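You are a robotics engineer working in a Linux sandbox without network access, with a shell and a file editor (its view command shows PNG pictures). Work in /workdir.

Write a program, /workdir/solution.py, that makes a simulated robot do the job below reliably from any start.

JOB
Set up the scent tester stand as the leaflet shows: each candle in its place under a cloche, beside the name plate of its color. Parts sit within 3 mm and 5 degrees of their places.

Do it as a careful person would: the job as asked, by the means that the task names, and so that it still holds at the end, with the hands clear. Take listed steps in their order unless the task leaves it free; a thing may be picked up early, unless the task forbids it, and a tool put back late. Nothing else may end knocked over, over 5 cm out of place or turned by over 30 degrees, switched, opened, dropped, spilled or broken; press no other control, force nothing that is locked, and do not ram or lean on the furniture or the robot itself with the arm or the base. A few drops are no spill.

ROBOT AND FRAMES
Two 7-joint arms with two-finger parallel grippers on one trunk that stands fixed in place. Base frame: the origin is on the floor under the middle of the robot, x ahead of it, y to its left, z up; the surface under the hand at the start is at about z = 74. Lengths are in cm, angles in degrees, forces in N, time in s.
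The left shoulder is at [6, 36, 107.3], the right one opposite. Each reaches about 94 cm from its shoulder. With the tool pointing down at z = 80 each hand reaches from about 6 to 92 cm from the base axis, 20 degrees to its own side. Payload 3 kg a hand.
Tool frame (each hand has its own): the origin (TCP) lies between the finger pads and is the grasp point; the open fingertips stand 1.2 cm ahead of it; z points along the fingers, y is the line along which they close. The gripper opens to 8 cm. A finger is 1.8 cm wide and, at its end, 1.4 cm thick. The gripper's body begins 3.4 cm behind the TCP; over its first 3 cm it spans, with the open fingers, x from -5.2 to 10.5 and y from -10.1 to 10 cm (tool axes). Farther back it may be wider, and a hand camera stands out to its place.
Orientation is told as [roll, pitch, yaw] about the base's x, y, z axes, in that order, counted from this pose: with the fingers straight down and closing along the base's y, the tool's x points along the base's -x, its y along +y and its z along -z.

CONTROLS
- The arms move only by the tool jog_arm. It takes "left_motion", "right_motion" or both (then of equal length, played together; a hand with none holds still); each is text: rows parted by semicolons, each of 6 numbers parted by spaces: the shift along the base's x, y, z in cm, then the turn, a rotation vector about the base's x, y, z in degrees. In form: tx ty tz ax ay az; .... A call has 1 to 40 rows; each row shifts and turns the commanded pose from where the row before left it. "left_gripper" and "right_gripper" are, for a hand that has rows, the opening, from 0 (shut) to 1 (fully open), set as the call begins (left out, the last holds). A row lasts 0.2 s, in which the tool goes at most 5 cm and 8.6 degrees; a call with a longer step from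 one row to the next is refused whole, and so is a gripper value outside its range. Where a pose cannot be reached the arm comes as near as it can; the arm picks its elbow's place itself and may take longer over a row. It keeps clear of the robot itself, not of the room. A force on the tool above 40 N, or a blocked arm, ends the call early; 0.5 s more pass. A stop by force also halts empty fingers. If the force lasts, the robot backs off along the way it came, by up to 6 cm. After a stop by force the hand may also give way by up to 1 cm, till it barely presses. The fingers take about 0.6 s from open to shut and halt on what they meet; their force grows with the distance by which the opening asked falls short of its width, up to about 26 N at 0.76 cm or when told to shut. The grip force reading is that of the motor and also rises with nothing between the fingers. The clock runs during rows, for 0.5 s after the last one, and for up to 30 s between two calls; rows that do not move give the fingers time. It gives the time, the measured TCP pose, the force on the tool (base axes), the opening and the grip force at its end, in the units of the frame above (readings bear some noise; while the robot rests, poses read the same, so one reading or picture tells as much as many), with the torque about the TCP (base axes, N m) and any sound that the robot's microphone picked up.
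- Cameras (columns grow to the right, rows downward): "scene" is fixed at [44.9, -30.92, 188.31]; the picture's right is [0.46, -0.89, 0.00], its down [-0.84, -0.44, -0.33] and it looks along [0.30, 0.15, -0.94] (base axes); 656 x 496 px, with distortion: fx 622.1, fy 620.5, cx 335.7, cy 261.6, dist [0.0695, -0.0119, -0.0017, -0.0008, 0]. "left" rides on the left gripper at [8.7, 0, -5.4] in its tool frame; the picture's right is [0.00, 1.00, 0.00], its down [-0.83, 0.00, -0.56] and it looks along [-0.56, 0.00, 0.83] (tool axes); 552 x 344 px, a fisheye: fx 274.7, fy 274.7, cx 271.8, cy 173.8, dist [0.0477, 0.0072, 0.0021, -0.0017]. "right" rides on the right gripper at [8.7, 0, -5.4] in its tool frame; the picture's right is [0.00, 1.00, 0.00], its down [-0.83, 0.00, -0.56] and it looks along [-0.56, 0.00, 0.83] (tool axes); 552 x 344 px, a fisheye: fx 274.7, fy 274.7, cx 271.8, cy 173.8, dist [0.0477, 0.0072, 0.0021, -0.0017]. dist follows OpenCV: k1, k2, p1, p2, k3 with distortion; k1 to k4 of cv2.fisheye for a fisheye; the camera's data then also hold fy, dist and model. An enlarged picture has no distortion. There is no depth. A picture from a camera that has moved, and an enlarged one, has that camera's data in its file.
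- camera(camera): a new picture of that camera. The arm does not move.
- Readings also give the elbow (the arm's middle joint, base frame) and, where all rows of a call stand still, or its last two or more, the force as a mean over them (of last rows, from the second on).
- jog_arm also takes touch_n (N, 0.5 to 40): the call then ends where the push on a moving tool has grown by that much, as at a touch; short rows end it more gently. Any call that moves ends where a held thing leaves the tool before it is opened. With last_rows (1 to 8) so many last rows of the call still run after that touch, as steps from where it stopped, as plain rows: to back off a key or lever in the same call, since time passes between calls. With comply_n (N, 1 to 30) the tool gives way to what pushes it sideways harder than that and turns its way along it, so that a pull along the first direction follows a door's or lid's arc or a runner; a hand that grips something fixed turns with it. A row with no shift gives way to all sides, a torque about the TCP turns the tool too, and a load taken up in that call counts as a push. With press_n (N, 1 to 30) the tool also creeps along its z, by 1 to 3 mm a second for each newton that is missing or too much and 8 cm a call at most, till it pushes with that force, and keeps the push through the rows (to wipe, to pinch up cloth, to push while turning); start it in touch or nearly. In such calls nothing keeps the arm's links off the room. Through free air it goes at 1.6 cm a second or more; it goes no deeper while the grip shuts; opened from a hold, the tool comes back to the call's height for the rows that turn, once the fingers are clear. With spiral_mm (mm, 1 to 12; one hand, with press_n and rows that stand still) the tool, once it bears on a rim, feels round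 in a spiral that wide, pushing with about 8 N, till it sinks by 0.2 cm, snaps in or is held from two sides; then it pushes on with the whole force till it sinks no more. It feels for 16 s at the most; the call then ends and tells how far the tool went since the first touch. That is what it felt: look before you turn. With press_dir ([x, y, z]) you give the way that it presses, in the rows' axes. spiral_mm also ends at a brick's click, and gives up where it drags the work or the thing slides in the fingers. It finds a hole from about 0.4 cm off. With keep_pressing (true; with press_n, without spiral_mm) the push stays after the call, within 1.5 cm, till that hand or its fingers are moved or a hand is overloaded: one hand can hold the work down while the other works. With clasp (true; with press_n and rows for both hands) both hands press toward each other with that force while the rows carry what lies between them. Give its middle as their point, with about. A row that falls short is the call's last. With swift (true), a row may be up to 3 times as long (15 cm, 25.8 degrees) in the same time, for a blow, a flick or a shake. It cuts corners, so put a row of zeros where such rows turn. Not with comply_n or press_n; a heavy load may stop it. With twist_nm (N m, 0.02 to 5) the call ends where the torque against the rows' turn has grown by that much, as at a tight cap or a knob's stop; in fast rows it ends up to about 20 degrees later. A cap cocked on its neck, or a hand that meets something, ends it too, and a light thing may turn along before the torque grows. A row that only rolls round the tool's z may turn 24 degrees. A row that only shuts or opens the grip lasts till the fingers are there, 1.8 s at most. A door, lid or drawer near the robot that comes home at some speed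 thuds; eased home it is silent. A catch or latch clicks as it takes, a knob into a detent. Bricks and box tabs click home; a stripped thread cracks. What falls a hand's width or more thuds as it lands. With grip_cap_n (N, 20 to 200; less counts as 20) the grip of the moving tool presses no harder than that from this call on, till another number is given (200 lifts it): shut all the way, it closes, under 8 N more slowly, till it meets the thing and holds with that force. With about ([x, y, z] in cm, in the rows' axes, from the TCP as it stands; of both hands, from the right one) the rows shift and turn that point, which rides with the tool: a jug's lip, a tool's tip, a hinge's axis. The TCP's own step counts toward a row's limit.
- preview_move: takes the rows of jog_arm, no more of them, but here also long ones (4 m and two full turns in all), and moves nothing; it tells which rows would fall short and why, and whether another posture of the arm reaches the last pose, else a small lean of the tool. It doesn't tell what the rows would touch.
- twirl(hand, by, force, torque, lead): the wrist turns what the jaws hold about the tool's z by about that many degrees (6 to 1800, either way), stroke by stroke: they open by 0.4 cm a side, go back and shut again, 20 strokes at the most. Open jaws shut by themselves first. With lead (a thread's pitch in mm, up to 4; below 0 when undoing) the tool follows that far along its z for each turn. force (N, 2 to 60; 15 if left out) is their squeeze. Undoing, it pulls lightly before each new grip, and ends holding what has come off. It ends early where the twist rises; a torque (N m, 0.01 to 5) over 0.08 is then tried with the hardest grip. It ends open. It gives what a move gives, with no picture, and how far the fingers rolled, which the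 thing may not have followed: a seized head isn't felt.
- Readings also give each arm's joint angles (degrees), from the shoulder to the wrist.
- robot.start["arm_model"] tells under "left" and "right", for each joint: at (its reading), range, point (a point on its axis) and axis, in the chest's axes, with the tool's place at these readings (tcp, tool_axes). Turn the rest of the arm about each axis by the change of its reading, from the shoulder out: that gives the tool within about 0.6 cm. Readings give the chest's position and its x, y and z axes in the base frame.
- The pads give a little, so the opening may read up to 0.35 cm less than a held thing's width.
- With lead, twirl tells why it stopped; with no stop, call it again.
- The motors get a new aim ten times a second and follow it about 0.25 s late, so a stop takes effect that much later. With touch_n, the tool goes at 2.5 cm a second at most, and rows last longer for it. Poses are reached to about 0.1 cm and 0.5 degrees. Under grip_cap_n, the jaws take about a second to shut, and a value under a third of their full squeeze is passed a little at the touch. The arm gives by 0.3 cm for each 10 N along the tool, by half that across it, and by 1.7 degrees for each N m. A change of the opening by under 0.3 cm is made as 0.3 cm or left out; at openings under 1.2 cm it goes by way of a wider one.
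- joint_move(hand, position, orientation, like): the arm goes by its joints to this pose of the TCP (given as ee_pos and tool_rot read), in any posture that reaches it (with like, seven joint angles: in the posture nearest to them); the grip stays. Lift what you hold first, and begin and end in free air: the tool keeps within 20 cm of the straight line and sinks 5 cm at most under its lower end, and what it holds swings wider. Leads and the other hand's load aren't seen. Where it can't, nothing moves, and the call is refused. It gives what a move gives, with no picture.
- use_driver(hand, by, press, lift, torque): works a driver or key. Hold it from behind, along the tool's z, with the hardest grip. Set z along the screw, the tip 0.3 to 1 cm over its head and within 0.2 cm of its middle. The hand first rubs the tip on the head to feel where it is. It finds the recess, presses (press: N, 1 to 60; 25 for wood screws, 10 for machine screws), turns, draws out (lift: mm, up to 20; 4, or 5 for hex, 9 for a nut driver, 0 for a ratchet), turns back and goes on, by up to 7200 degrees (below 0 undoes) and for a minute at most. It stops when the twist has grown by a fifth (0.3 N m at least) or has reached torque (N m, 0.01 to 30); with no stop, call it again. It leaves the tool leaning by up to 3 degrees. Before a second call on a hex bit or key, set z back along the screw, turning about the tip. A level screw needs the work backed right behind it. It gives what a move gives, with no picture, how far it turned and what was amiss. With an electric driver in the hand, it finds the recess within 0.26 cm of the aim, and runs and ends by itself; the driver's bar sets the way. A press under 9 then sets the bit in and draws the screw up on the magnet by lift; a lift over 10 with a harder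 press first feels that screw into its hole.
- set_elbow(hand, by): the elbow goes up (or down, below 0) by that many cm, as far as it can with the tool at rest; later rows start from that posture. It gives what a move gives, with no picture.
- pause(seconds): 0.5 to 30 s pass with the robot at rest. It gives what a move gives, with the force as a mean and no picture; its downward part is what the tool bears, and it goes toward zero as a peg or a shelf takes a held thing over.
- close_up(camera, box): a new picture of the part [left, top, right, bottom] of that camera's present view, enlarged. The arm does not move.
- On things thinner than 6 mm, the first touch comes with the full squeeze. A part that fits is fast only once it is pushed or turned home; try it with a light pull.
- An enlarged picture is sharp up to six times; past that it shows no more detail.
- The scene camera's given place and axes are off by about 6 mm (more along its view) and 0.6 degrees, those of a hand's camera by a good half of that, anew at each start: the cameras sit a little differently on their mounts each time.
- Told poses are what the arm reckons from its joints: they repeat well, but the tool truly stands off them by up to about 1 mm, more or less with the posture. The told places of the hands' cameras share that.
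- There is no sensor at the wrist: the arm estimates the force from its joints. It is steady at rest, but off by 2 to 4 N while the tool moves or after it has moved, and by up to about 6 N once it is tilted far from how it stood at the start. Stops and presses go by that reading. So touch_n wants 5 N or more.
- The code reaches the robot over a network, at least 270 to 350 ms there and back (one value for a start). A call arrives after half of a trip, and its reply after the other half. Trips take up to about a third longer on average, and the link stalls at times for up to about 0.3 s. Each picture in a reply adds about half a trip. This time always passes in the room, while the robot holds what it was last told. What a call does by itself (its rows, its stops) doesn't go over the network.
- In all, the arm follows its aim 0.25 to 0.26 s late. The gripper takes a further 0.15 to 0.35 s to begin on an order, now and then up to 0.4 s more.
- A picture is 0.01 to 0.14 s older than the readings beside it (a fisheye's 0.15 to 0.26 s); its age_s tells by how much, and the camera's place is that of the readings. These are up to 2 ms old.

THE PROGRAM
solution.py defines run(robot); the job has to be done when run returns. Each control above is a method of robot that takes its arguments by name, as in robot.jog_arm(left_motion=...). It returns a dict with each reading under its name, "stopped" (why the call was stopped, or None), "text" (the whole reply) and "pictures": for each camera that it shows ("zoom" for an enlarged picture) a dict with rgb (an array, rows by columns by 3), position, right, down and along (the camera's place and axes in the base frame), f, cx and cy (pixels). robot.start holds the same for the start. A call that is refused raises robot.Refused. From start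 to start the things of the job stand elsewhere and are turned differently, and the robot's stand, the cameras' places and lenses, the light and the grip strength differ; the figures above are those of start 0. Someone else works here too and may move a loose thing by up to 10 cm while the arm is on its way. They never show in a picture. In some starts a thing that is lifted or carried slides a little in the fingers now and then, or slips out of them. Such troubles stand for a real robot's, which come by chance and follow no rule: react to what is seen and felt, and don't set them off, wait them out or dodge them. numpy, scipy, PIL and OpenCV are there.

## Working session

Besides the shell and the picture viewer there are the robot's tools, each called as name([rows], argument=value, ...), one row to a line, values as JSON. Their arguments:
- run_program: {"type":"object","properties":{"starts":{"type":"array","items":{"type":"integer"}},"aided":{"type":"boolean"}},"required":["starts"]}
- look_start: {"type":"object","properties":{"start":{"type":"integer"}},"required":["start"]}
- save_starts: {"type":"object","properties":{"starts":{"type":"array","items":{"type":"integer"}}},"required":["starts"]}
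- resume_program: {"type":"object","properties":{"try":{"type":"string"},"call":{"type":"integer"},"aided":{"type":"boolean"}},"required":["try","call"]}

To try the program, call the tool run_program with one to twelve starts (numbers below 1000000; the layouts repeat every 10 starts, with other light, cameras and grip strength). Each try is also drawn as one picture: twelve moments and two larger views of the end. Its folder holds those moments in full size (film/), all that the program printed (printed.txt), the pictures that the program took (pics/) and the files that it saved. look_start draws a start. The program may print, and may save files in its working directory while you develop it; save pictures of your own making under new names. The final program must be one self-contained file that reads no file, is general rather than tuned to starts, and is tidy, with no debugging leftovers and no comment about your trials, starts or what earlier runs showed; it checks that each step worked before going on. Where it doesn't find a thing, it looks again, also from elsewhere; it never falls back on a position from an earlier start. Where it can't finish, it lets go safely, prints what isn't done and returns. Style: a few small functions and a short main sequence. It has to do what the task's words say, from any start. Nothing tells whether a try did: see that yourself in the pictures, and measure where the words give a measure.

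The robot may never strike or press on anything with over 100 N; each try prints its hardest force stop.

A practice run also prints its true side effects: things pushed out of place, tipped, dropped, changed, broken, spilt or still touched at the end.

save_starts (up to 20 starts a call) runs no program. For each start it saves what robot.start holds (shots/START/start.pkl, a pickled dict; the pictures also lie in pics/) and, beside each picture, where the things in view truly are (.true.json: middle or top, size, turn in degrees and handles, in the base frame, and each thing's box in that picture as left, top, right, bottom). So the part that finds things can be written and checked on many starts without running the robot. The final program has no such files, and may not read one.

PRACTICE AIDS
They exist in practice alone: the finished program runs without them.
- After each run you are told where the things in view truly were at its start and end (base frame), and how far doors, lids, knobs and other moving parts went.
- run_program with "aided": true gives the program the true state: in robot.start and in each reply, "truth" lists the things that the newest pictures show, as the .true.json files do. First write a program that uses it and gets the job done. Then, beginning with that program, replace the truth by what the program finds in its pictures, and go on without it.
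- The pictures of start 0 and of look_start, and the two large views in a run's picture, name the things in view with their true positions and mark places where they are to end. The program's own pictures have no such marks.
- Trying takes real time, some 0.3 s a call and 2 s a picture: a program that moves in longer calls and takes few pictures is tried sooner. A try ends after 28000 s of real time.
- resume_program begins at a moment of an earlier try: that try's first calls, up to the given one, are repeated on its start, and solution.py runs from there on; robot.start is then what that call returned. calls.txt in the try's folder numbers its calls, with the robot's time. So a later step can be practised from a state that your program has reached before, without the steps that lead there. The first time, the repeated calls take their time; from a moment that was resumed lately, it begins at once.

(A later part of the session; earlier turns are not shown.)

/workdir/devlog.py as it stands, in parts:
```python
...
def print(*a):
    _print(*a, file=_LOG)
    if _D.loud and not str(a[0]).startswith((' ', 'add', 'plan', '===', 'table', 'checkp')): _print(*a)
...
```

run_program(starts=[262,263,264,265,266,267,268,269,294,295,300,301], aided=true)

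```text
start 262: the program ran to its end; ended at 1504 s after 540 calls; force stops 0; side effects: none; picture: runs/062_start262/film.png
truly, at the start (base frame, cm): walnut stand base middle [75.5, -9.4, 74.8], turned -85.0 degrees; stepped side middle [75.4, -44.3, 83.5], turned -90.0 degrees; stepped side middle [75.4, -50.7, 83.5], turned -90.0 degrees; tester tier middle [76.5, 25.4, 74.6], turned 3.0 degrees; tester tier middle [75.3, 41.0, 74.6], turned 29.0 degrees; header board middle [90.9, -9.0, 76.9], turned -90.0 degrees; purple tester candle middle [73.4, 15.4, 75.2], turned -103.0 degrees; glass cloche middle [59.0, -25.2, 77.2], turned 2.0 degrees; purple name plate middle [79.3, 10.5, 76.6], turned -90.0 degrees; green tester candle middle [62.7, 14.9, 75.2], turned -103.0 degrees; glass cloche middle [61.7, -37.4, 77.2], turned 156.0 degrees; green name plate middle [84.5, 10.5, 76.6], turned -90.0 degrees; yellow tester candle middle [72.1, 9.4, 75.2], turned 7.0 degrees; glass cloche middle [86.5, -28.8, 77.2], turned -87.0 degrees; yellow name plate middle [79.3, 17.1, 76.6], turned -90.0 degrees; pink tester candle middle [56.5, 7.8, 75.2], turned 91.0 degrees
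truly, at the end (base frame, cm): walnut stand base middle [66.9, -9.2, 74.8], turned -90.0 degrees; stepped side middle [69.0, 2.8, 83.5], turned -90.0 degrees; stepped side middle [69.1, -21.2, 83.5], turned -90.0 degrees; tester tier middle [64.0, -9.3, 79.1], turned -90.0 degrees; tester tier middle [70.8, -9.2, 83.9], turned -89.0 degrees; header board middle [75.5, -9.2, 91.7], turned -89.0 degrees; glass cloche middle [64.2, -17.5, 82.9], turned -25.0 degrees; purple name plate middle [64.0, -6.4, 80.9], turned -89.0 degrees; glass cloche middle [70.8, -17.6, 87.7], turned 171.0 degrees; green name plate middle [64.1, -12.0, 80.9], turned -90.0 degrees; glass cloche middle [64.0, -0.9, 82.9], turned -100.0 degrees; yellow name plate middle [70.7, -6.4, 85.7], turned -90.0 degrees; glass cloche middle [70.6, -1.0, 87.7], turned -86.0 degrees; pink name plate middle [70.8, -12.1, 85.7], turned -89.0 degrees; coffee bean pot middle [58.2, -9.2, 76.1], turned 74.0 degrees
Trying again: the fingers met something at the tier.
The stand is set up.
END worst [(0.25, 'cloche', 0), (0.2, 'header', 0), (0.14, 'tier', 0)] 13 tilt 0

start 263: the program ran to its end; ended at 1537 s after 553 calls; force stops 0; side effects: none; picture: runs/062_start263/film.png
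truly, at the start (base frame, cm): walnut stand base middle [72.8, -15.5, 74.8], turned -90.0 degrees; stepped side middle [75.4, -49.3, 83.5], turned -90.0 degrees; stepped side middle [75.4, -55.7, 83.5], turned -90.0 degrees; tester tier middle [77.4, 21.6, 74.6], turned 1.0 degrees; tester tier middle [78.0, 37.5, 74.6], turned 9.0 degrees; header board middle [90.9, -14.0, 76.9], turned -90.0 degrees; purple tester candle middle [74.3, 11.8, 75.2], turned -135.0 degrees; glass cloche middle [66.1, -34.3, 77.2], turned 90.0 degrees; purple name plate middle [79.3, 5.5, 76.6], turned -90.0 degrees; green tester candle middle [60.8, 9.0, 75.2], turned -2.0 degrees; glass cloche middle [61.5, -45.0, 77.2], turned 96.0 degrees; green name plate middle [84.5, 5.5, 76.6], turned -90.0 degrees; yellow tester candle middle [71.2, 2.6, 75.2], turned -112.0 degrees; glass cloche middle [83.1, -35.6, 77.2], turned -99.0 degrees; yellow name plate middle [79.3, 12.1, 76.6], turned -90.0 degrees; pink tester candle middle [60.4, 2.3, 75.2], turned 175.0 degrees
truly, at the end (base frame, cm): walnut stand base middle [66.7, -15.5, 74.8], turned -90.0 degrees; stepped side middle [69.0, -3.5, 83.5], turned -90.0 degrees; stepped side middle [68.9, -27.5, 83.5], turned -90.0 degrees; tester tier middle [64.0, -15.5, 79.1], turned -91.0 degrees; tester tier middle [70.7, -15.6, 83.9], turned -90.0 degrees; header board middle [75.5, -15.6, 91.7], turned -90.0 degrees; glass cloche middle [63.9, -23.9, 82.9], turned 51.0 degrees; purple name plate middle [64.0, -12.7, 80.9], turned -91.0 degrees; glass cloche middle [70.8, -7.3, 87.7], turned 119.0 degrees; green name plate middle [64.0, -18.3, 80.9], turned -90.0 degrees; glass cloche middle [70.7, -23.9, 87.7], turned -87.0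 degrees; yellow name plate middle [70.7, -12.8, 85.7], turned -90.0 degrees; glass cloche middle [64.0, -7.2, 82.9], turned -145.0 degrees; pink name plate middle [70.7, -18.4, 85.7], turned -90.0 degrees; coffee bean pot middle [58.1, -15.5, 76.1], turned -48.0 degrees
Trying again: the fingers missed the purple candle.
The stand is set up.
END worst [(0.21, 'cloche', 0), (0.14, 'cloche', 0), (0.13, 'yellow name', 0)] 13 tilt 0

start 264: the program ran to its end; ended at 1424 s after 522 calls; force stops 0; side effects: none; picture: runs/062_start264/film.png
truly, at the start (base frame, cm): walnut stand base middle [74.7, -14.0, 74.8], turned -90.0 degrees; stepped side middle [75.4, -49.3, 83.5], turned -90.0 degrees; stepped side middle [75.4, -55.7, 83.5], turned -90.0 degrees; tester tier middle [76.3, 22.3, 74.6], turned 4.0 degrees; tester tier middle [70.9, 32.8, 74.6], turned -3.0 degrees; header board middle [90.9, -14.0, 76.9], turned -90.0 degrees; purple tester candle middle [71.9, 13.0, 75.2], turned -96.0 degrees; glass cloche middle [64.1, -35.6, 77.2], turned -95.0 degrees; purple name plate middle [79.3, 5.5, 76.6], turned -90.0 degrees; green tester candle middle [62.5, 12.2, 75.2], turned -55.0 degrees; glass cloche middle [62.5, -43.3, 77.2], turned -19.0 degrees; green name plate middle [84.5, 5.5, 76.6], turned -90.0 degrees; yellow tester candle middle [69.4, 4.5, 75.2], turned -74.0 degrees; glass cloche middle [74.3, -33.3, 77.2], turned -88.0 degrees; yellow name plate middle [79.3, 12.1, 76.6], turned -90.0 degrees; pink tester candle middle [60.9, 4.5, 75.2], turned -161.0 degrees
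truly, at the end (base frame, cm): walnut stand base middle [66.9, -14.1, 74.8], turned -90.0 degrees; stepped side middle [69.1, -2.1, 83.5], turned -90.0 degrees; stepped side middle [69.1, -26.1, 83.5], turned -90.0 degrees; tester tier middle [64.1, -14.1, 79.1], turned -90.0 degrees; tester tier middle [70.7, -14.1, 83.9], turned -90.0 degrees; header board middle [75.6, -14.1, 91.7], turned -90.0 degrees; glass cloche middle [64.2, -5.7, 82.9], turned -68.0 degrees; purple name plate middle [64.2, -11.3, 80.9], turned -90.0 degrees; glass cloche middle [70.7, -5.8, 87.7], turned -11.0 degrees; green name plate middle [64.1, -16.9, 80.9], turned -91.0 degrees; glass cloche middle [64.2, -22.4, 82.9], turned 163.0 degrees; yellow name plate middle [70.7, -11.3, 85.7], turned -90.0 degrees; glass cloche middle [70.8, -22.4, 87.7], turned -120.0 degrees; pink name plate middle [70.7, -17.0, 85.7], turned -90.0 degrees; coffee bean pot middle [58.3, -14.0, 76.1], turned 79.0 degrees
The stand is set up.
END worst [(0.16, 'pink name', 0), (0.15, 'cloche', 0), (0.13, 'cloche', 0)] 13 tilt 0

start 265: the program ran to its end; ended at 284 s after 83 calls; force stops 0; side effects: none; picture: runs/062_start265/film.png
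truly, at the start (base frame, cm): walnut stand base middle [74.7, -9.0, 74.8], turned -90.0 degrees; stepped side middle [75.4, -44.3, 83.5], turned -90.0 degrees; stepped side middle [75.4, -50.7, 83.5], turned -90.0 degrees; tester tier middle [76.9, 25.6, 74.6], turned 4.0 degrees; tester tier middle [73.1, 40.1, 74.6], turned -171.0 degrees; header board middle [90.9, -9.0, 76.9], turned -90.0 degrees; purple tester candle middle [72.3, 16.6, 75.2], turned -81.0 degrees; glass cloche middle [64.0, -28.8, 77.2], turned -178.0 degrees; purple name plate middle [79.3, 10.5, 76.6], turned -90.0 degrees; green tester candle middle [61.5, 17.3, 75.2], turned -78.0 degrees; glass cloche middle [61.0, -41.0, 77.2], turned 119.0 degrees; green name plate middle [84.5, 10.5, 76.6], turned -90.0 degrees; yellow tester candle middle [70.9, 8.6, 75.2], turned -88.0 degrees; glass cloche middle [73.1, -28.0, 77.2], turned 40.0 degrees; yellow name plate middle [79.3, 17.1, 76.6], turned -90.0 degrees; pink tester candle middle [62.9, 10.2, 75.2], turned -36.0 degrees
truly, at the end (base frame, cm): walnut stand base middle [66.8, -9.0, 74.8], turned -90.0 degrees; stepped side middle [75.4, -44.3, 83.5], turned -90.0 degrees; stepped side middle [75.4, -50.7, 83.5], turned -90.0 degrees; tester tier middle [76.9, 25.6, 74.6], turned 4.0 degrees; tester tier middle [73.1, 40.1, 74.6], turned -171.0 degrees; header board middle [56.6, -8.6, 77.9], turned -90.0 degrees; purple tester candle middle [72.3, 16.6, 75.2], turned -81.0 degrees; glass cloche middle [64.0, -28.8, 77.2], turned -178.0 degrees; purple name plate middle [79.3, 10.5, 76.6], turned -90.0 degrees; green tester candle middle [61.5, 17.3, 75.2], turned -78.0 degrees; glass cloche middle [61.0, -41.0, 77.2],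 turned 119.0 degrees; green name plate middle [84.5, 10.5, 76.6], turned -90.0 degrees; yellow tester candle middle [70.9, 8.6, 75.2], turned -88.0 degrees; glass cloche middle [73.1, -28.0, 77.2], turned 40.0 degrees; yellow name plate middle [79.3, 17.1, 76.6], turned -90.0 degrees; pink tester candle middle [62.9, 10.2, 75.2], turned -36.0 degrees
The stand is not finished, as it found no way there; nothing moved. Still to be placed: tier, tier, green candle, purple candle, pink candle, yellow candle, header, side, side, green plate, purple plate, pink plate, yellow plate, cup, cloche, cloche, cloche, cloche.
END worst [(50.03, 'tier', 0), (36.36, 'tier', 0), (35.06, 'green tester', 0)] 15 tilt 0

start 266: the program ran to its end; ended at 1441 s after 539 calls; force stops 0; side effects: none; picture: runs/062_start266/film.png
truly, at the start (base frame, cm): walnut stand base middle [74.7, -9.0, 74.8], turned -90.0 degrees; stepped side middle [75.4, -44.3, 83.5], turned -90.0 degrees; stepped side middle [75.4, -50.7, 83.5], turned -90.0 degrees; tester tier middle [81.1, 28.5, 74.6], turned -2.0 degrees; tester tier middle [82.2, 44.5, 74.6], turned 153.0 degrees; header board middle [90.9, -9.0, 76.9], turned -90.0 degrees; purple tester candle middle [70.7, 17.4, 75.2], turned 72.0 degrees; glass cloche middle [59.1, -23.8, 77.2], turned -102.0 degrees; purple name plate middle [79.3, 10.5, 76.6], turned -90.0 degrees; green tester candle middle [61.3, 19.2, 75.2], turned -44.0 degrees; glass cloche middle [66.9, -35.4, 77.2], turned -83.0 degrees; green name plate middle [84.5, 10.5, 76.6], turned -90.0 degrees; yellow tester candle middle [65.4, 8.9, 75.2], turned 177.0 degrees; glass cloche middle [78.2, -27.5, 77.2], turned 176.0 degrees; yellow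 name plate middle [79.3, 17.1, 76.6], turned -90.0 degrees; pink tester candle middle [59.4, 1.1, 75.2], turned 32.0 degrees
truly, at the end (base frame, cm): walnut stand base middle [66.9, -8.9, 74.8], turned -89.0 degrees; stepped side middle [69.0, 3.2, 83.5], turned -89.0 degrees; stepped side middle [69.2, -20.8, 83.5], turned -89.0 degrees; tester tier middle [64.2, -8.9, 79.1], turned -90.0 degrees; tester tier middle [70.8, -8.9, 83.9], turned 90.0 degrees; header board middle [75.6, -8.7, 91.7], turned -90.0 degrees; glass cloche middle [64.2, -0.6, 82.9], turned -87.0 degrees; purple name plate middle [64.1, -6.1, 80.9], turned -90.0 degrees; glass cloche middle [70.9, -17.1, 87.7], turned -66.0 degrees; green name plate middle [64.2, -11.7, 80.9], turned -90.0 degrees; glass cloche middle [64.2, -17.2, 82.9], turned 120.0 degrees; yellow name plate middle [70.8, -6.0, 85.7], turned -90.0 degrees; glass cloche middle [70.7, -0.6, 87.7], turned -62.0 degrees; pink name plate middle [70.8, -11.7, 85.7], turned -89.0 degrees; coffee bean pot middle [58.3, -9.0, 76.1], turned -131.0 degrees
The stand is set up.
END worst [(0.25, 'cloche', 0), (0.13, 'stepped', 0), (0.12, 'stepped', 0)] 13 tilt 0

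start 267: the program ran to its end; ended at 1358 s after 510 calls; force stops 0; side effects: none; picture: runs/062_start267/film.png
truly, at the start (base frame, cm): walnut stand base middle [74.7, -19.0, 74.8], turned -90.0 degrees; stepped side middle [75.4, -54.3, 83.5], turned -90.0 degrees; stepped side middle [75.4, -60.7, 83.5], turned -90.0 degrees; tester tier middle [74.4, 15.2, 74.6], turned 0.0 degrees; tester tier middle [74.6, 32.4, 74.6], turned -146.0 degrees; header board middle [90.9, -19.0, 76.9], turned -90.0 degrees; purple tester candle middle [64.8, 8.3, 75.2], turned -91.0 degrees; glass cloche middle [60.0, -38.5, 77.2], turned 99.0 degrees; purple name plate middle [79.3, 0.5, 76.6], turned -90.0 degrees; green tester candle middle [59.3, 6.4, 75.2], turned 176.0 degrees; glass cloche middle [59.9, -48.6, 77.2], turned -177.0 degrees; green name plate middle [84.5, 0.5, 76.6], turned -90.0 degrees; yellow tester candle middle [74.5, 3.7, 75.2], turned -107.0 degrees; glass cloche middle [81.7, -38.1, 77.2], turned -95.0 degrees; yellow name plate middle [79.3, 7.1, 76.6], turned -90.0 degrees; pink tester candle middle [62.2, -0.6, 75.2], turned -39.0 degrees
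truly, at the end (base frame, cm): walnut stand base middle [66.8, -19.0, 74.8], turned -90.0 degrees; stepped side middle [69.0, -7.0, 83.5], turned -90.0 degrees; stepped side middle [69.1, -31.0, 83.5], turned -90.0 degrees; tester tier middle [64.0, -19.0, 79.1], turned -90.0 degrees; tester tier middle [70.7, -19.0, 83.9], turned 90.0 degrees; header board middle [75.5, -18.9, 91.7], turned -90.0 degrees; glass cloche middle [64.1, -27.4, 82.9], turned 108.0 degrees; purple name plate middle [64.0, -16.2, 80.9], turned -90.0 degrees; glass cloche middle [70.7, -10.8, 87.7], turned -153.0 degrees; green name plate middle [64.0, -21.8, 80.9], turned -90.0 degrees; glass cloche middle [64.0, -10.6, 82.9], turned -70.0 degrees; yellow name plate middle [70.7, -16.2, 85.7], turned -90.0 degrees; glass cloche middle [70.7, -27.4, 87.7], turned 88.0 degrees; pink name plate middle [70.7, -21.8, 85.7], turned -89.0 degrees; coffee bean pot middle [58.3, -19.0, 76.1], turned -80.0 degrees
The stand is set up.
END worst [(0.15, 'cloche', 0), (0.14, 'header', 0), (0.11, 'cloche', 0)] 13 tilt 0

start 268: the program ran to its end; ended at 1623 s after 579 calls; force stops 0; side effects: none; picture: runs/062_start268/film.png
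truly, at the start (base frame, cm): walnut stand base middle [70.2, -17.6, 74.8], turned 174.0 degrees; stepped side middle [75.4, -54.3, 83.5], turned -90.0 degrees; stepped side middle [75.4, -60.7, 83.5], turned -90.0 degrees; tester tier middle [74.7, 16.3, 74.6], turned 1.0 degrees; tester tier middle [83.4, 29.9, 74.6], turned -171.0 degrees; header board middle [90.9, -19.0, 76.9], turned -90.0 degrees; purple tester candle middle [73.0, 8.3, 75.2], turned -179.0 degrees; glass cloche middle [62.3, -39.9, 77.2], turned 6.0 degrees; purple name plate middle [79.3, 0.5, 76.6], turned -90.0 degrees; green tester candle middle [65.5, 3.2, 75.2], turned -115.0 degrees; glass cloche middle [61.4, -55.8, 77.2], turned 116.0 degrees; green name plate middle [84.5, 0.5, 76.6], turned -90.0 degrees; yellow tester candle middle [72.3, -0.2, 75.2], turned -95.0 degrees; glass cloche middle [81.5, -37.2, 77.2], turned -87.0 degrees; yellow name plate middle [79.3, 7.1, 76.6], turned -90.0 degrees; pink tester candle middle [59.0, 1.0, 75.2], turned -104.0 degrees
truly, at the end (base frame, cm): walnut stand base middle [66.8, -19.3, 74.8], turned -91.0 degrees; stepped side middle [69.3, -7.4, 83.5], turned -91.0 degrees; stepped side middle [68.9, -31.4, 83.5], turned -91.0 degrees; tester tier middle [64.1, -19.4, 79.1], turned -91.0 degrees; tester tier middle [70.7, -19.4, 83.9], turned 89.0 degrees; header board middle [75.5, -19.5, 91.7], turned -91.0 degrees; glass cloche middle [64.1, -27.6, 82.9], turned 9.0 degrees; purple name plate middle [64.2, -16.6, 80.9], turned -91.0 degrees; glass cloche middle [70.9, -11.1, 87.7], turned 139.0 degrees; green name plate middle [64.1, -22.1, 80.9], turned -91.0 degrees; glass cloche middle [64.3, -11.0, 82.9], turned -63.0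 degrees; yellow name plate middle [70.8, -16.5, 85.7], turned -91.0 degrees; glass cloche middle [70.6, -27.7, 87.7], turned -70.0 degrees; pink name plate middle [70.7, -22.2, 85.7], turned -91.0 degrees; coffee bean pot middle [58.2, -19.2, 76.1], turned 147.0 degrees
Trying again: the left hand was stopped on its way.
Trying again: the fingers missed the yellow candle.
The stand is set up.
END worst [(0.25, 'cloche', 0), (0.21, 'purple name', 0), (0.18, 'tier', 0)] 13 tilt 0

start 269: the program ran to its end; ended at 1556 s after 559 calls; force stops 0; side effects: none; picture: runs/062_start269/film.png
truly, at the start (base frame, cm): walnut stand base middle [75.6, -14.5, 74.8], turned -88.0 degrees; stepped side middle [75.4, -49.3, 83.5], turned -90.0 degrees; stepped side middle [75.4, -55.7, 83.5], turned -90.0 degrees; tester tier middle [74.4, 20.2, 74.6], turned 0.0 degrees; tester tier middle [73.4, 32.5, 74.6], turned -175.0 degrees; header board middle [90.9, -14.0, 76.9], turned -90.0 degrees; purple tester candle middle [66.8, 12.5, 75.2], turned -75.0 degrees; glass cloche middle [59.5, -30.0, 77.2], turned 178.0 degrees; purple name plate middle [79.3, 5.5, 76.6], turned -90.0 degrees; green tester candle middle [60.5, 13.0, 75.2], turned -163.0 degrees; glass cloche middle [61.6, -38.9, 77.2], turned 79.0 degrees; green name plate middle [84.5, 5.5, 76.6], turned -90.0 degrees; yellow tester candle middle [65.0, 6.2, 75.2], turned -101.0 degrees; glass cloche middle [75.1, -34.7, 77.2], turned -75.0 degrees; yellow name plate middle [79.3, 12.1, 76.6], turned -90.0 degrees; pink tester candle middle [71.3, 6.0, 75.2], turned -67.0 degrees
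truly, at the end (base frame, cm): walnut stand base middle [66.9, -14.5, 74.8], turned -90.0 degrees; stepped side middle [69.1, -2.4, 83.5], turned -90.0 degrees; stepped side middle [69.2, -26.4, 83.5], turned -90.0 degrees; tester tier middle [64.2, -14.5, 79.1], turned -90.0 degrees; tester tier middle [70.8, -14.5, 83.9], turned 90.0 degrees; header board middle [75.6, -14.3, 91.7], turned -90.0 degrees; glass cloche middle [70.8, -6.2, 87.7], turned 172.0 degrees; purple name plate middle [64.2, -11.7, 80.9], turned -90.0 degrees; glass cloche middle [64.2, -6.1, 82.9], turned 108.0 degrees; green name plate middle [64.2, -17.2, 80.9], turned -90.0 degrees; glass cloche middle [64.3, -22.7, 82.9], turned -137.0 degrees; yellow name plate middle [70.8, -11.6, 85.7], turned -90.0 degrees; glass cloche middle [70.8, -22.8, 87.7], turned -70.0 degrees; pink name plate middle [70.9, -17.2, 85.7], turned -90.0 degrees; coffee bean pot middle [58.3, -14.5, 76.1], turned -31.0 degrees
Trying again: the fingers missed the cloche.
The stand is set up.
END worst [(0.23, 'cloche', 0), (0.22, 'header', 0), (0.15, 'cloche', 0)] 13 tilt 0

start 294: the program ran to its end; ended at 1398 s after 531 calls; force stops 0; side effects: none; picture: runs/062_start294/film.png
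truly, at the start (base frame, cm): walnut stand base middle [74.7, -14.0, 74.8], turned -90.0 degrees; stepped side middle [75.4, -49.3, 83.5], turned -90.0 degrees; stepped side middle [75.4, -55.7, 83.5], turned -90.0 degrees; tester tier middle [76.3, 22.3, 74.6], turned 4.0 degrees; tester tier middle [70.9, 32.8, 74.6], turned -3.0 degrees; header board middle [90.9, -14.0, 76.9], turned -90.0 degrees; purple tester candle middle [71.9, 13.0, 75.2], turned -96.0 degrees; glass cloche middle [64.1, -35.6, 77.2], turned -95.0 degrees; purple name plate middle [79.3, 5.5, 76.6], turned -90.0 degrees; green tester candle middle [62.5, 12.2, 75.2], turned -55.0 degrees; glass cloche middle [62.5, -43.3, 77.2], turned -19.0 degrees; green name plate middle [84.5, 5.5, 76.6], turned -90.0 degrees; yellow tester candle middle [69.4, 4.5, 75.2], turned -74.0 degrees; glass cloche middle [74.3, -33.3, 77.2], turned -88.0 degrees; yellow name plate middle [79.3, 12.1, 76.6], turned -90.0 degrees; pink tester candle middle [60.9, 4.5, 75.2], turned -161.0 degrees
truly, at the end (base frame, cm): walnut stand base middle [67.0, -14.1, 74.8], turned -91.0 degrees; stepped side middle [69.3, -2.1, 83.5], turned -91.0 degrees; stepped side middle [69.1, -26.1, 83.5], turned -91.0 degrees; tester tier middle [64.2, -14.1, 79.1], turned -90.0 degrees; tester tier middle [71.0, -14.2, 83.9], turned -91.0 degrees; header board middle [75.7, -14.2, 91.7], turned -91.0 degrees; glass cloche middle [64.3, -5.7, 82.9], turned -69.0 degrees; purple name plate middle [64.3, -11.2, 80.9], turned -91.0 degrees; glass cloche middle [71.1, -5.9, 87.7], turned 4.0 degrees; green name plate middle [64.2, -16.8, 80.9], turned -91.0 degrees; glass cloche middle [64.1, -22.2, 82.9], turned 167.0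 degrees; yellow name plate middle [71.0, -11.3, 85.7], turned -91.0 degrees; glass cloche middle [70.8, -22.5, 87.7], turned -122.0 degrees; pink name plate middle [70.9, -17.0, 85.7], turned -90.0 degrees; coffee bean pot middle [58.4, -14.0, 76.1], turned 79.0 degrees
The stand is set up.
END worst [(0.16, 'cloche', 0), (0.12, 'stepped', 0), (0.12, 'stepped', 0)] 13 tilt 0

start 295: the program ran to its end; ended at 1509 s after 564 calls; force stops 0; side effects: none; picture: runs/062_start295/film.png
truly, at the start (base frame, cm): walnut stand base middle [74.7, -9.0, 74.8], turned -90.0 degrees; stepped side middle [75.4, -44.3, 83.5], turned -90.0 degrees; stepped side middle [75.4, -50.7, 83.5], turned -90.0 degrees; tester tier middle [76.9, 25.6, 74.6], turned 4.0 degrees; tester tier middle [73.1, 40.1, 74.6], turned -171.0 degrees; header board middle [90.9, -9.0, 76.9], turned -90.0 degrees; purple tester candle middle [72.3, 16.6, 75.2], turned -81.0 degrees; glass cloche middle [64.0, -28.8, 77.2], turned -178.0 degrees; purple name plate middle [79.3, 10.5, 76.6], turned -90.0 degrees; green tester candle middle [61.5, 17.3, 75.2], turned -78.0 degrees; glass cloche middle [61.0, -41.0, 77.2], turned 119.0 degrees; green name plate middle [84.5, 10.5, 76.6], turned -90.0 degrees; yellow tester candle middle [70.9, 8.6, 75.2], turned -88.0 degrees; glass cloche middle [73.1, -28.0, 77.2], turned 40.0 degrees; yellow name plate middle [79.3, 17.1, 76.6], turned -90.0 degrees; pink tester candle middle [62.9, 10.2, 75.2], turned -36.0 degrees
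truly, at the end (base frame, cm): walnut stand base middle [66.8, -9.0, 74.8], turned -90.0 degrees; stepped side middle [69.0, 3.0, 83.5], turned -90.0 degrees; stepped side middle [69.0, -21.0, 83.5], turned -90.0 degrees; tester tier middle [64.0, -9.0, 79.1], turned -90.0 degrees; tester tier middle [70.6, -9.0, 83.9], turned 90.0 degrees; header board middle [75.5, -9.0, 91.7], turned -90.0 degrees; glass cloche middle [64.0, -17.3, 82.9], turned -177.0 degrees; purple name plate middle [64.1, -6.3, 80.9], turned -90.0 degrees; glass cloche middle [70.6, -17.3, 87.7], turned 136.0 degrees; green name plate middle [64.0, -11.9, 80.9], turned -90.0 degrees; glass cloche middle [64.0, -0.6, 82.9], turned -3.0 degrees; yellow name plate middle [70.6, -6.2, 85.7], turned -90.0 degrees; glass cloche middle [70.6, -0.8, 87.7], turned -107.0 degrees; pink name plate middle [70.6, -11.8, 85.7], turned -90.0 degrees; coffee bean pot middle [58.2, -9.0, 76.1], turned -74.0 degrees
Trying again: the cloche does not sit right.
The stand is set up.
END worst [(0.16, 'cloche', 0), (0.14, 'purple name', 0), (0.13, 'cloche', 0)] 13 tilt 0

start 300: the program ran to its end; ended at 1362 s after 520 calls; force stops 0; side effects: none; picture: runs/062_start300/film.png
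truly, at the start (base frame, cm): walnut stand base middle [71.8, -13.9, 74.8], turned -93.0 degrees; stepped side middle [75.4, -49.3, 83.5], turned -90.0 degrees; stepped side middle [75.4, -55.7, 83.5], turned -90.0 degrees; tester tier middle [78.2, 20.3, 74.6], turned -4.0 degrees; tester tier middle [82.9, 33.9, 74.6], turned 175.0 degrees; header board middle [90.9, -14.0, 76.9], turned -90.0 degrees; purple tester candle middle [75.0, 8.9, 75.2], turned -95.0 degrees; glass cloche middle [62.0, -33.4, 77.2], turned -96.0 degrees; purple name plate middle [79.3, 5.5, 76.6], turned -90.0 degrees; green tester candle middle [61.3, 12.1, 75.2], turned -40.0 degrees; glass cloche middle [58.4, -42.0, 77.2], turned -83.0 degrees; green name plate middle [84.5, 5.5, 76.6], turned -90.0 degrees; yellow tester candle middle [66.7, 4.9, 75.2], turned 14.0 degrees; glass cloche middle [80.8, -37.5, 77.2], turned -81.0 degrees; yellow name plate middle [79.3, 12.1, 76.6], turned -90.0 degrees; pink tester candle middle [60.7, 4.4, 75.2], turned 89.0 degrees
truly, at the end (base frame, cm): walnut stand base middle [66.8, -13.9, 74.8], turned -90.0 degrees; stepped side middle [69.0, -1.9, 83.5], turned -90.0 degrees; stepped side middle [69.0, -25.9, 83.5], turned -90.0 degrees; tester tier middle [64.0, -13.9, 79.1], turned -90.0 degrees; tester tier middle [70.7, -13.9, 83.9], turned 90.0 degrees; header board middle [75.5, -13.8, 91.7], turned -90.0 degrees; glass cloche middle [64.1, -5.6, 82.9], turned -97.0 degrees; purple name plate middle [64.0, -11.1, 80.9], turned -90.0 degrees; glass cloche middle [70.7, -5.7, 87.7], turned -73.0 degrees; green name plate middle [64.0, -16.8, 80.9], turned -90.0 degrees; glass cloche middle [70.6, -22.2, 87.7], turned -69.0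 degrees; yellow name plate middle [70.7, -11.1, 85.7], turned -90.0 degrees; glass cloche middle [64.0, -22.3, 82.9], turned 55.0 degrees; pink name plate middle [70.7, -16.7, 85.7], turned -90.0 degrees; coffee bean pot middle [58.2, -13.9, 76.1], turned 163.0 degrees
The stand is set up.
END worst [(0.14, 'header', 0), (0.13, 'cloche', 0), (0.11, 'cloche', 0)] 13 tilt 0

start 301: the program ran to its end; ended at 1409 s after 525 calls; force stops 0; side effects: none; picture: runs/062_start301/film.png
truly, at the start (base frame, cm): walnut stand base middle [75.7, -10.0, 74.8], turned -89.0 degrees; stepped side middle [75.4, -44.3, 83.5], turned -90.0 degrees; stepped side middle [75.4, -50.7, 83.5], turned -90.0 degrees; tester tier middle [72.4, 25.2, 74.6], turned 2.0 degrees; tester tier middle [81.9, 43.3, 74.6], turned 32.0 degrees; header board middle [90.9, -9.0, 76.9], turned -90.0 degrees; purple tester candle middle [74.9, 17.2, 75.2], turned -79.0 degrees; glass cloche middle [59.2, -27.5, 77.2], turned 176.0 degrees; purple name plate middle [79.3, 10.5, 76.6], turned -90.0 degrees; green tester candle middle [69.0, 17.4, 75.2], turned -178.0 degrees; glass cloche middle [62.8, -35.5, 77.2], turned -49.0 degrees; green name plate middle [84.5, 10.5, 76.6], turned -90.0 degrees; yellow tester candle middle [71.1, 8.6, 75.2], turned -44.0 degrees; glass cloche middle [86.0, -30.6, 77.2], turned -108.0 degrees; yellow name plate middle [79.3, 17.1, 76.6], turned -90.0 degrees; pink tester candle middle [60.1, 7.6, 75.2], turned 98.0 degrees
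truly, at the end (base frame, cm): walnut stand base middle [66.8, -9.8, 74.8], turned -90.0 degrees; stepped side middle [69.0, 2.2, 83.5], turned -90.0 degrees; stepped side middle [69.1, -21.8, 83.5], turned -90.0 degrees; tester tier middle [64.0, -9.9, 79.1], turned -90.0 degrees; tester tier middle [70.7, -9.7, 83.9], turned -90.0 degrees; header board middle [75.5, -9.8, 91.7], turned -90.0 degrees; glass cloche middle [64.2, -18.2, 82.9], turned 179.0 degrees; purple name plate middle [64.0, -7.0, 80.9], turned -90.0 degrees; glass cloche middle [64.0, -1.5, 82.9], turned -19.0 degrees; green name plate middle [64.1, -12.7, 80.9], turned -90.0 degrees; glass cloche middle [70.8, -18.0, 87.7], turned -137.0 degrees; yellow name plate middle [70.7, -6.9, 85.7], turned -90.0 degrees; glass cloche middle [70.7, -1.4, 87.7], turned -74.0 degrees; pink name plate middle [70.8, -12.5, 85.7], turned -89.0 degrees; coffee bean pot middle [58.1, -9.9, 76.1], turned 13.0 degrees
The stand is set up.
END worst [(0.23, 'cloche', 0), (0.14, 'green name', 0), (0.14, 'cloche', 0)] 13 tilt 0
```

```bash
cd /workdir; tail -22 runs/062_start265/log.txt | cut -c1-230; tail -8 runs/062_start265/calls.txt | cut -c1-200; grep -h UNWIND runs/0[346]*/log.txt | wc -l; grep UNWIND runs/062*/log.txt | cut -c1-200
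```

```text
=== step 3 put_aside cup call 66 t=214 cpu=145
plan cup ->[ 68.   -60.93  73.88] right cost 4.96 (0.0, 3.6, 0.0, 0.0, 1.2, 0.0) tool0 [ 93.61 -30.14  76.6    0.   -35.02  -0.13] tool1 [ 68.   -60.93  76.58  -0.   -35.    30.  ] 0.1s
     #67 q r [  0.  64.   6.  58. -15.  24.  13.] at [ 94. -30.  89.   0. -35.  -0.]
  #68 f58 refit cup at [ 93.38 -29.95  73.92   0.03  -0.   -90.15] moved [-0.24  0.18 -0.02] sh 0.86
      err True [-0.24  0.18  0.01 -0.   -0.02 -0.02]
    #70 jog r [93.42, -30.04, 76.61] F [2.3, 1.4, 1.2] gap 4.39 0.0
    #71 jog r [93.43, -30.05, 76.61] F [2.6, 1.6, 1.3] gap 3.51 19.1
  #73 f59 measure cup at [ 93.58 -29.96  77.94  -0.05  -0.14   0.11] moved [ 0.17  0.08  0.09 -0.05 -0.14  0.01] sh 0.78 gap 3.51
   way cup foot z [ 4  8  8  8 10 10  9  9  9  9  9  9  5  5] 1.1s
     #75 q r [-81.  65.  56. 109. -47.  20. -38.] at [ 68. -61.  81.   0. -35.  30.]
  #76 f60 measure cup at [ 68.04 -60.87  78.88   0.04   0.04  29.63] moved [ 0.01 -0.02 -0.03  0.2  -0.02 -0.02] sh 0.76 gap 3.51
    #78 jog r [67.83, -61.11, 76.55] F [2.5, 3.1, 2.0] gap 3.51 19.7
   #78 STOP stopped in row 19 (right hand): the force on the tool changed by as much as was asked; the [67.83, -61.11, 76.55] [2.5, 3.1, 2.0]
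=== step 4 install side call 80 t=278 cpu=146
      err False [  6.49 -47.43  -0.     0.01   0.02  -0.42]
plan side ->[68.78  3.08 74.37] right cost 2.44 (90.0, 0.9, 0.0, 0.3, 7.0, 0.7) tool0 [ 75.57 -44.35  82.79   0.01 -17.98   0.02] tool1 [ 69.08   3.09  82.79  -0.   -18.     0.44] 0.0s
The stand is not finished, as it found no way there; nothing moved. Still to be placed: tier, tier, green candle, purple candle, pink candle, yellow candle, header, side, side, green plate, purple plate, pink plate, yellow plate, 
  cloche err [11.5  -0.   -5.75]
  cloche err [23.7  -3.   -5.75]
  cloche err [10.7   9.1  -5.75]
END worst [(50.03, 'tier', 0), (36.36, 'tier', 0), (35.06, 'green tester', 0)] 15 tilt 0
checkpoints [35, 46, 66, 80] cpu=146
75 263.6 s jog_arm
76 263.9 s camera
77 266.1 s jog_arm
78 270.7 s jog_arm
79 273.3 s jog_arm
80 277.6 s jog_arm
81 282.9 s jog_arm
82 283.6 s camera
392
runs/062_start262/log.txt:  #304 UNWIND left [47.4, -6.5, -66.4, 120.1, -6.5, 62.8, -15.8] -> [2.3, -3.0, -22.7, 120.5, -1.2, 62.0, -19.9]
runs/062_start262/log.txt:  #356 UNWIND right [88.8, 54.4, -53.9, 91.9, 20.2, 59.1, 95.8] -> [-28.9, 5.5, -2.1, 110.3, 0.1, 64.0, -31.2]
runs/062_start262/log.txt:  #408 UNWIND left [34.1, -4.5, -53.9, 120.4, -4.2, 62.2, -17.7] -> [0.2, -2.7, -20.7, 120.2, -1.2, 62.2, -20.0]
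runs/062_start262/log.txt:  #530 UNWIND right [87.2, 36.1, -53.0, 130.5, 32.8, 12.4, 24.3] -> [-28.5, 5.7, -2.5, 109.9, 0.2, 64.4, -31.2]
runs/062_start263/log.txt:  #82 UNWIND right [-79.0, 60.9, 55.3, 101.7, -45.9, 20.8, -24.4] -> [-38.3, 5.8, 7.6, 109.9, -1.0, 64.6, -30.2]
runs/062_start263/log.txt:  #324 UNWIND left [47.9, -6.6, -67.0, 120.1, -6.5, 62.8, -16.0] -> [8.3, -2.9, -28.6, 120.2, -1.8, 62.3, -19.5]
runs/062_start263/log.txt:  #334 UNWIND left [41.3, -5.5, -60.8, 120.3, -5.1, 62.3, -16.9] -> [10.4, -3.1, -30.7, 120.3, -2.0, 62.2, -19.2]
runs/062_start263/log.txt:  #547 UNWIND left [63.6, -17.4, -79.3, 119.7, -18.7, 64.7, -7.1] -> [8.1, -3.0, -28.5, 120.4, -1.7, 62.0, -19.4]
runs/062_start264/log.txt:  #295 UNWIND left [32.2, -4.3, -52.2, 120.4, -3.6, 62.0, -18.2] -> [10.6, -2.9, -30.9, 120.1, -1.8, 62.4, -19.5]
runs/062_start264/log.txt:  #394 UNWIND left [39.1, -4.9, -58.7, 120.2, -4.7, 62.6, -17.4] -> [6.1, -2.8, -26.6, 120.2, -1.4, 62.4, -19.8]
runs/062_start266/log.txt:  #351 UNWIND left [56.2, -10.3, -73.9, 120.2, -11.6, 62.9, -12.4] -> [13.0, -3.2, -33.3, 120.4, -1.9, 62.1, -19.3]
runs/062_start266/log.txt:  #378 UNWIND right [20.3, 9.2, -53.9, 110.1, 8.6, 64.6, -37.0] -> [-34.2, 5.6, 3.3, 110.1, -0.4, 64.1, -30.4]
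runs/062_start266/log.txt:  #526 UNWIND right [84.6, 34.3, -50.4, 130.8, 31.2, 11.1, 24.3] -> [-29.5, 5.6, -1.5, 110.2, 0.0, 64.1, -30.9]
runs/062_start266/log.txt:  #533 UNWIND left [38.2, -4.7, -57.9, 120.1, -4.4, 62.5, -17.5] -> [11.6, -2.9, -32.0, 120.2, -1.6, 62.3, -19.7]
runs/062_start267/log.txt:  #327 UNWIND left [32.8, -4.0, -52.7, 120.0, -3.4, 62.6, -18.5] -> [7.5, -2.9, -27.9, 120.1, -1.7, 62.5, -19.4]
runs/062_start267/log.txt:  #504 UNWIND left [33.0, -4.6, -52.7, 120.5, -4.3, 62.1, -17.5] -> [6.0, -2.9, -26.4, 120.4, -1.6, 62.0, -19.6]
runs/062_start268/log.txt:  #156 UNWIND left [44.3, -5.6, -63.5, 120.0, -5.9, 62.6, -16.4] -> [8.7, -2.8, -29.1, 120.1, -1.7, 62.4, -19.4]
runs/062_start268/log.txt:  #161 UNWIND right [3.2, 64.8, 50.2, 46.2, -26.0, 74.4, -66.6] -> [-31.8, 5.8, 0.9, 109.8, -0.1, 64.7, -30.8]
runs/062_start268/log.txt:  #379 UNWIND left [38.3, -4.7, -57.9, 120.0, -4.8, 62.6, -17.4] -> [8.5, -2.9, -29.0, 120.1, -1.3, 62.4, -19.5]
runs/062_start268/log.txt:  #419 UNWIND left [-40.1, -1.4, 57.1, 143.3, -31.1, 28.6, 78.6] -> [3.3, -2.9, -23.9, 120.3, -1.1, 62.1, -20.2]
runs/062_start269/log.txt:  #50 UNWIND right [66.6, -8.1, -51.5, 147.8, -44.8, 31.4, 87.4] -> [-34.2, 5.6, 3.4, 110.1, -0.5, 64.3, -30.6]
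runs/062_start269/log.txt:  #54 UNWIND right [-34.9, -8.8, 51.5, 150.1, -21.7, 24.4, 70.9] -> [-32.1, 5.6, 1.2, 110.1, 0.0, 64.2, -30.7]
runs/062_start269/log.txt:  #371 UNWIND left [44.8, -5.9, -64.1, 120.3, -5.9, 62.4, -16.3] -> [4.4, -2.8, -24.9, 120.2, -1.2, 62.3, -19.9]
runs/062_start269/log.txt:  #377 UNWIND right [64.0, 72.2, -54.1, 53.8, 27.1, 72.2, 89.3] -> [-33.3, 5.6, 2.5, 110.2, -0.4, 64.1, -30.7]
runs/062_start269/log.txt:  #401 UNWIND right [-40.1, 30.4, 51.3, 117.6, -32.5, 22.1, 0.3] -> [-36.2, 5.8, 5.4, 109.8, -0.6, 64.7, -30.6]
runs/062_start269/log.txt:  #553 UNWIND left [41.9, -5.5, -61.4, 120.2, -5.3, 62.5, -17.1] -> [13.2, -3.0, -33.6, 120.1, -1.8, 62.4, -19.7]
runs/062_start294/log.txt:  #344 UNWIND left [36.5, -4.4, -56.2, 120.0, -4.3, 62.6, -17.8] -> [9.6, -2.9, -29.9, 120.1, -1.8, 62.5, -19.6]
runs/062_start294/log.txt:  #518 UNWIND right [27.9, 11.9, -62.6, 109.6, 11.8, 65.3, -38.7] -> [-34.4, 5.6, 3.5, 110.1, -0.3, 64.2, -30.9]
runs/062_start294/log.txt:  #525 UNWIND left [38.7, -5.1, -58.2, 120.5, -4.7, 61.8, -17.0] -> [9.2, -3.0, -29.5, 120.2, -1.9, 62.3, -19.1]
runs/062_start295/log.txt:  #343 UNWIND left [39.0, -5.2, -58.5, 120.4, -5.1, 62.2, -16.9] -> [8.3, -3.0, -28.7, 120.4, -1.7, 62.0, -19.4]
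runs/062_start295/log.txt:  #551 UNWIND right [19.6, 9.6, -53.4, 109.6, 8.8, 65.0, -37.1] -> [-31.9, 5.7, 0.9, 110.0, -0.2, 64.4, -30.9]
runs/062_start295/log.txt:  #558 UNWIND left [41.2, -5.6, -60.7, 120.5, -5.3, 62.1, -17.2] -> [8.6, -3.0, -29.1, 120.3, -1.4, 62.2, -19.6]
runs/062_start300/log.txt:  #338 UNWIND left [52.0, -8.1, -70.5, 120.1, -8.5, 62.8, -14.7] -> [9.1, -3.0, -29.4, 120.3, -2.0, 62.1, -19.4]
runs/062_start300/log.txt:  #514 UNWIND left [56.3, -9.4, -74.3, 119.8, -10.1, 63.4, -13.1] -> [9.3, -3.0, -29.7, 120.3, -2.0, 62.2, -19.3]
runs/062_start301/log.txt:  #198 UNWIND right [22.7, 9.9, -56.3, 110.1, 8.7, 64.6, -36.9] -> [-33.6, 5.7, 2.8, 110.1, -0.5, 64.2, -30.5]
runs/062_start301/log.txt:  #343 UNWIND left [40.0, -4.9, -59.6, 120.0, -4.7, 62.7, -17.3] -> [10.7, -2.9, -31.0, 120.1, -1.7, 62.6, -19.6]
runs/062_start301/log.txt:  #519 UNWIND left [47.2, -6.3, -66.4, 120.1, -6.5, 62.5, -16.2] -> [6.0, -2.8, -26.4, 120.2, -1.3, 62.3, -20.0]
```

```bash
cd /workdir && grep -h "cloche err" runs/062*/log.txt | tr -d '[]' | awk '{print $3,$4,$5}' | python -c "
import sys,numpy as np
a=np.loadtxt(sys.stdin); a=a[np.abs(a).max(1)<1]; print(len(a),a.mean(0).round(3),a.std(0).round(3),np.abs(a).max(0))"; grep -h "measure header" runs/062*/log.txt | awk 'NR>0' | sed -E 's/ +/ /g' | grep -E "at \[ ?(8[5-9]|9|5[5-9])[0-9.]* [-0-9.]+ (8[0-9])" | sed -E 's/.*at (\[[^]]*\]).*sh ([0-9.]+).*(dT.*)/\1 \2 \3/' | head -40
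```

```text
44 [ 0.01   0.027 -0.05 ] [0.072 0.101 0.   ] [0.15 0.25 0.05]
[ 92.84 -14.6 80.11 20.99 0.88 -94.91] 0.82 dT=[-0.09 -0.07 -0.04] dyaw=0.1 tilt=20
[ 91.51 -19.27 82.36 19.37 8.94 -91.22] 0.72 dT=[0.04 0. 0.01] dyaw=-0.2 tilt=21
[ 92.13 -14.37 81.94 22.27 6.46 -92.55] 0.80 dT=[-0.05 -0.07 -0.04] dyaw=0.4 tilt=23
[ 92.13 -14.44 81.99 21.02 6.96 -92.88] 0.72 dT=[-0. -0.16 -0.28] dyaw=0.1 tilt=22
```

```bash
cd /workdir && cp solution.py tmp/sol_062.py && cat src/*.py > solution.py && cat >> solution.py <<'EOF'


def run(robot):
    s = robot.start
    print({k: s[k] for k in s if k.startswith('right_') }, s.get('stopped'))
    like = [9.4, -7.8, 5.5, 128.9, 0.9, 58.7, 14.5]
    for pos, lk in (([56, -66, 108], like), ([56, -66, 108], [-33, 5.6, 2, 110, 0, 64, -30]), ([54, -60, 110], like), ([56, -55, 112], like), ([56, -66, 108], None)):
        try:
            r = robot.joint_move(hand='right', position=pos, orientation=[0, 0, 0], **({'like': lk} if lk else {}))
            print('ok', pos, lk, r['right_joint angles'], r['right_ee_pos']); break
        except robot.Refused as e:
            print('refused', pos, lk, e)
EOF
```

```text
(no output)
```

resume_program(try="062_start265", call=81)

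```text
start 265: the program ran to its end; ended at 287 s after 2 calls; force stops 0; side effects: none; picture: runs/063_start265/film.png
truly, at the start (base frame, cm): walnut stand base middle [74.7, -9.0, 74.8], turned -90.0 degrees; stepped side middle [75.4, -44.3, 83.5], turned -90.0 degrees; stepped side middle [75.4, -50.7, 83.5], turned -90.0 degrees; tester tier middle [76.9, 25.6, 74.6], turned 4.0 degrees; tester tier middle [73.1, 40.1, 74.6], turned -171.0 degrees; header board middle [90.9, -9.0, 76.9], turned -90.0 degrees; purple tester candle middle [72.3, 16.6, 75.2], turned -81.0 degrees; glass cloche middle [64.0, -28.8, 77.2], turned -178.0 degrees; purple name plate middle [79.3, 10.5, 76.6], turned -90.0 degrees; green tester candle middle [61.5, 17.3, 75.2], turned -78.0 degrees; glass cloche middle [61.0, -41.0, 77.2], turned 119.0 degrees; green name plate middle [84.5, 10.5, 76.6], turned -90.0 degrees; yellow tester candle middle [70.9, 8.6, 75.2], turned -88.0 degrees; glass cloche middle [73.1, -28.0, 77.2], turned 40.0 degrees; yellow name plate middle [79.3, 17.1, 76.6], turned -90.0 degrees; pink tester candle middle [62.9, 10.2, 75.2], turned -36.0 degrees
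truly, at the end (base frame, cm): walnut stand base middle [66.8, -9.0, 74.8], turned -90.0 degrees; stepped side middle [75.4, -44.3, 83.5], turned -90.0 degrees; stepped side middle [75.4, -50.7, 83.5], turned -90.0 degrees; tester tier middle [76.9, 25.6, 74.6], turned 4.0 degrees; tester tier middle [73.1, 40.1, 74.6], turned -171.0 degrees; header board middle [56.6, -8.6, 77.9], turned -90.0 degrees; purple tester candle middle [72.3, 16.6, 75.2], turned -81.0 degrees; glass cloche middle [64.0, -28.8, 77.2], turned -178.0 degrees; purple name plate middle [79.3, 10.5, 76.6], turned -90.0 degrees; green tester candle middle [61.5, 17.3, 75.2], turned -78.0 degrees; glass cloche middle [61.0, -41.0, 77.2], turned 119.0 degrees; green name plate middle [84.5, 10.5, 76.6], turned -90.0 degrees; yellow tester candle middle [70.9, 8.6, 75.2], turned -88.0 degrees; glass cloche middle [73.1, -28.0, 77.2], turned 40.0 degrees; yellow name plate middle [79.3, 17.1, 76.6], turned -90.0 degrees; pink tester candle middle [62.9, 10.2, 75.2], turned -36.0 degrees
{'right_ee_pos': [56.02, -66.0, 107.97], 'right_tool_rot': [0.0, -0.2, -0.1], 'right_contact_force': [0.8, -1.3, 0.8], 'right_wrist_torque': [0.19, 0.2, -0.14], 'right_finger_gap': 4.42, 'right_gripper_force': 0.2, 'right_joint angles': [-102.8, 23.5, 80.2, 109.2, -24.9, 68.3, -13.8], 'right_elbow': [10.88, -51.3, 135.69]} None
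refused [56, -66, 108] [9.4, -7.8, 5.5, 128.9, 0.9, 58.7, 14.5] it found no way there; nothing moved
ok [56, -66, 108] [-33, 5.6, 2, 110, 0, 64, -30] [-34.8, 5.6, 3.9, 110.2, -0.6, 64.1, -30.6] [55.96, -66.0, 108.03]
```

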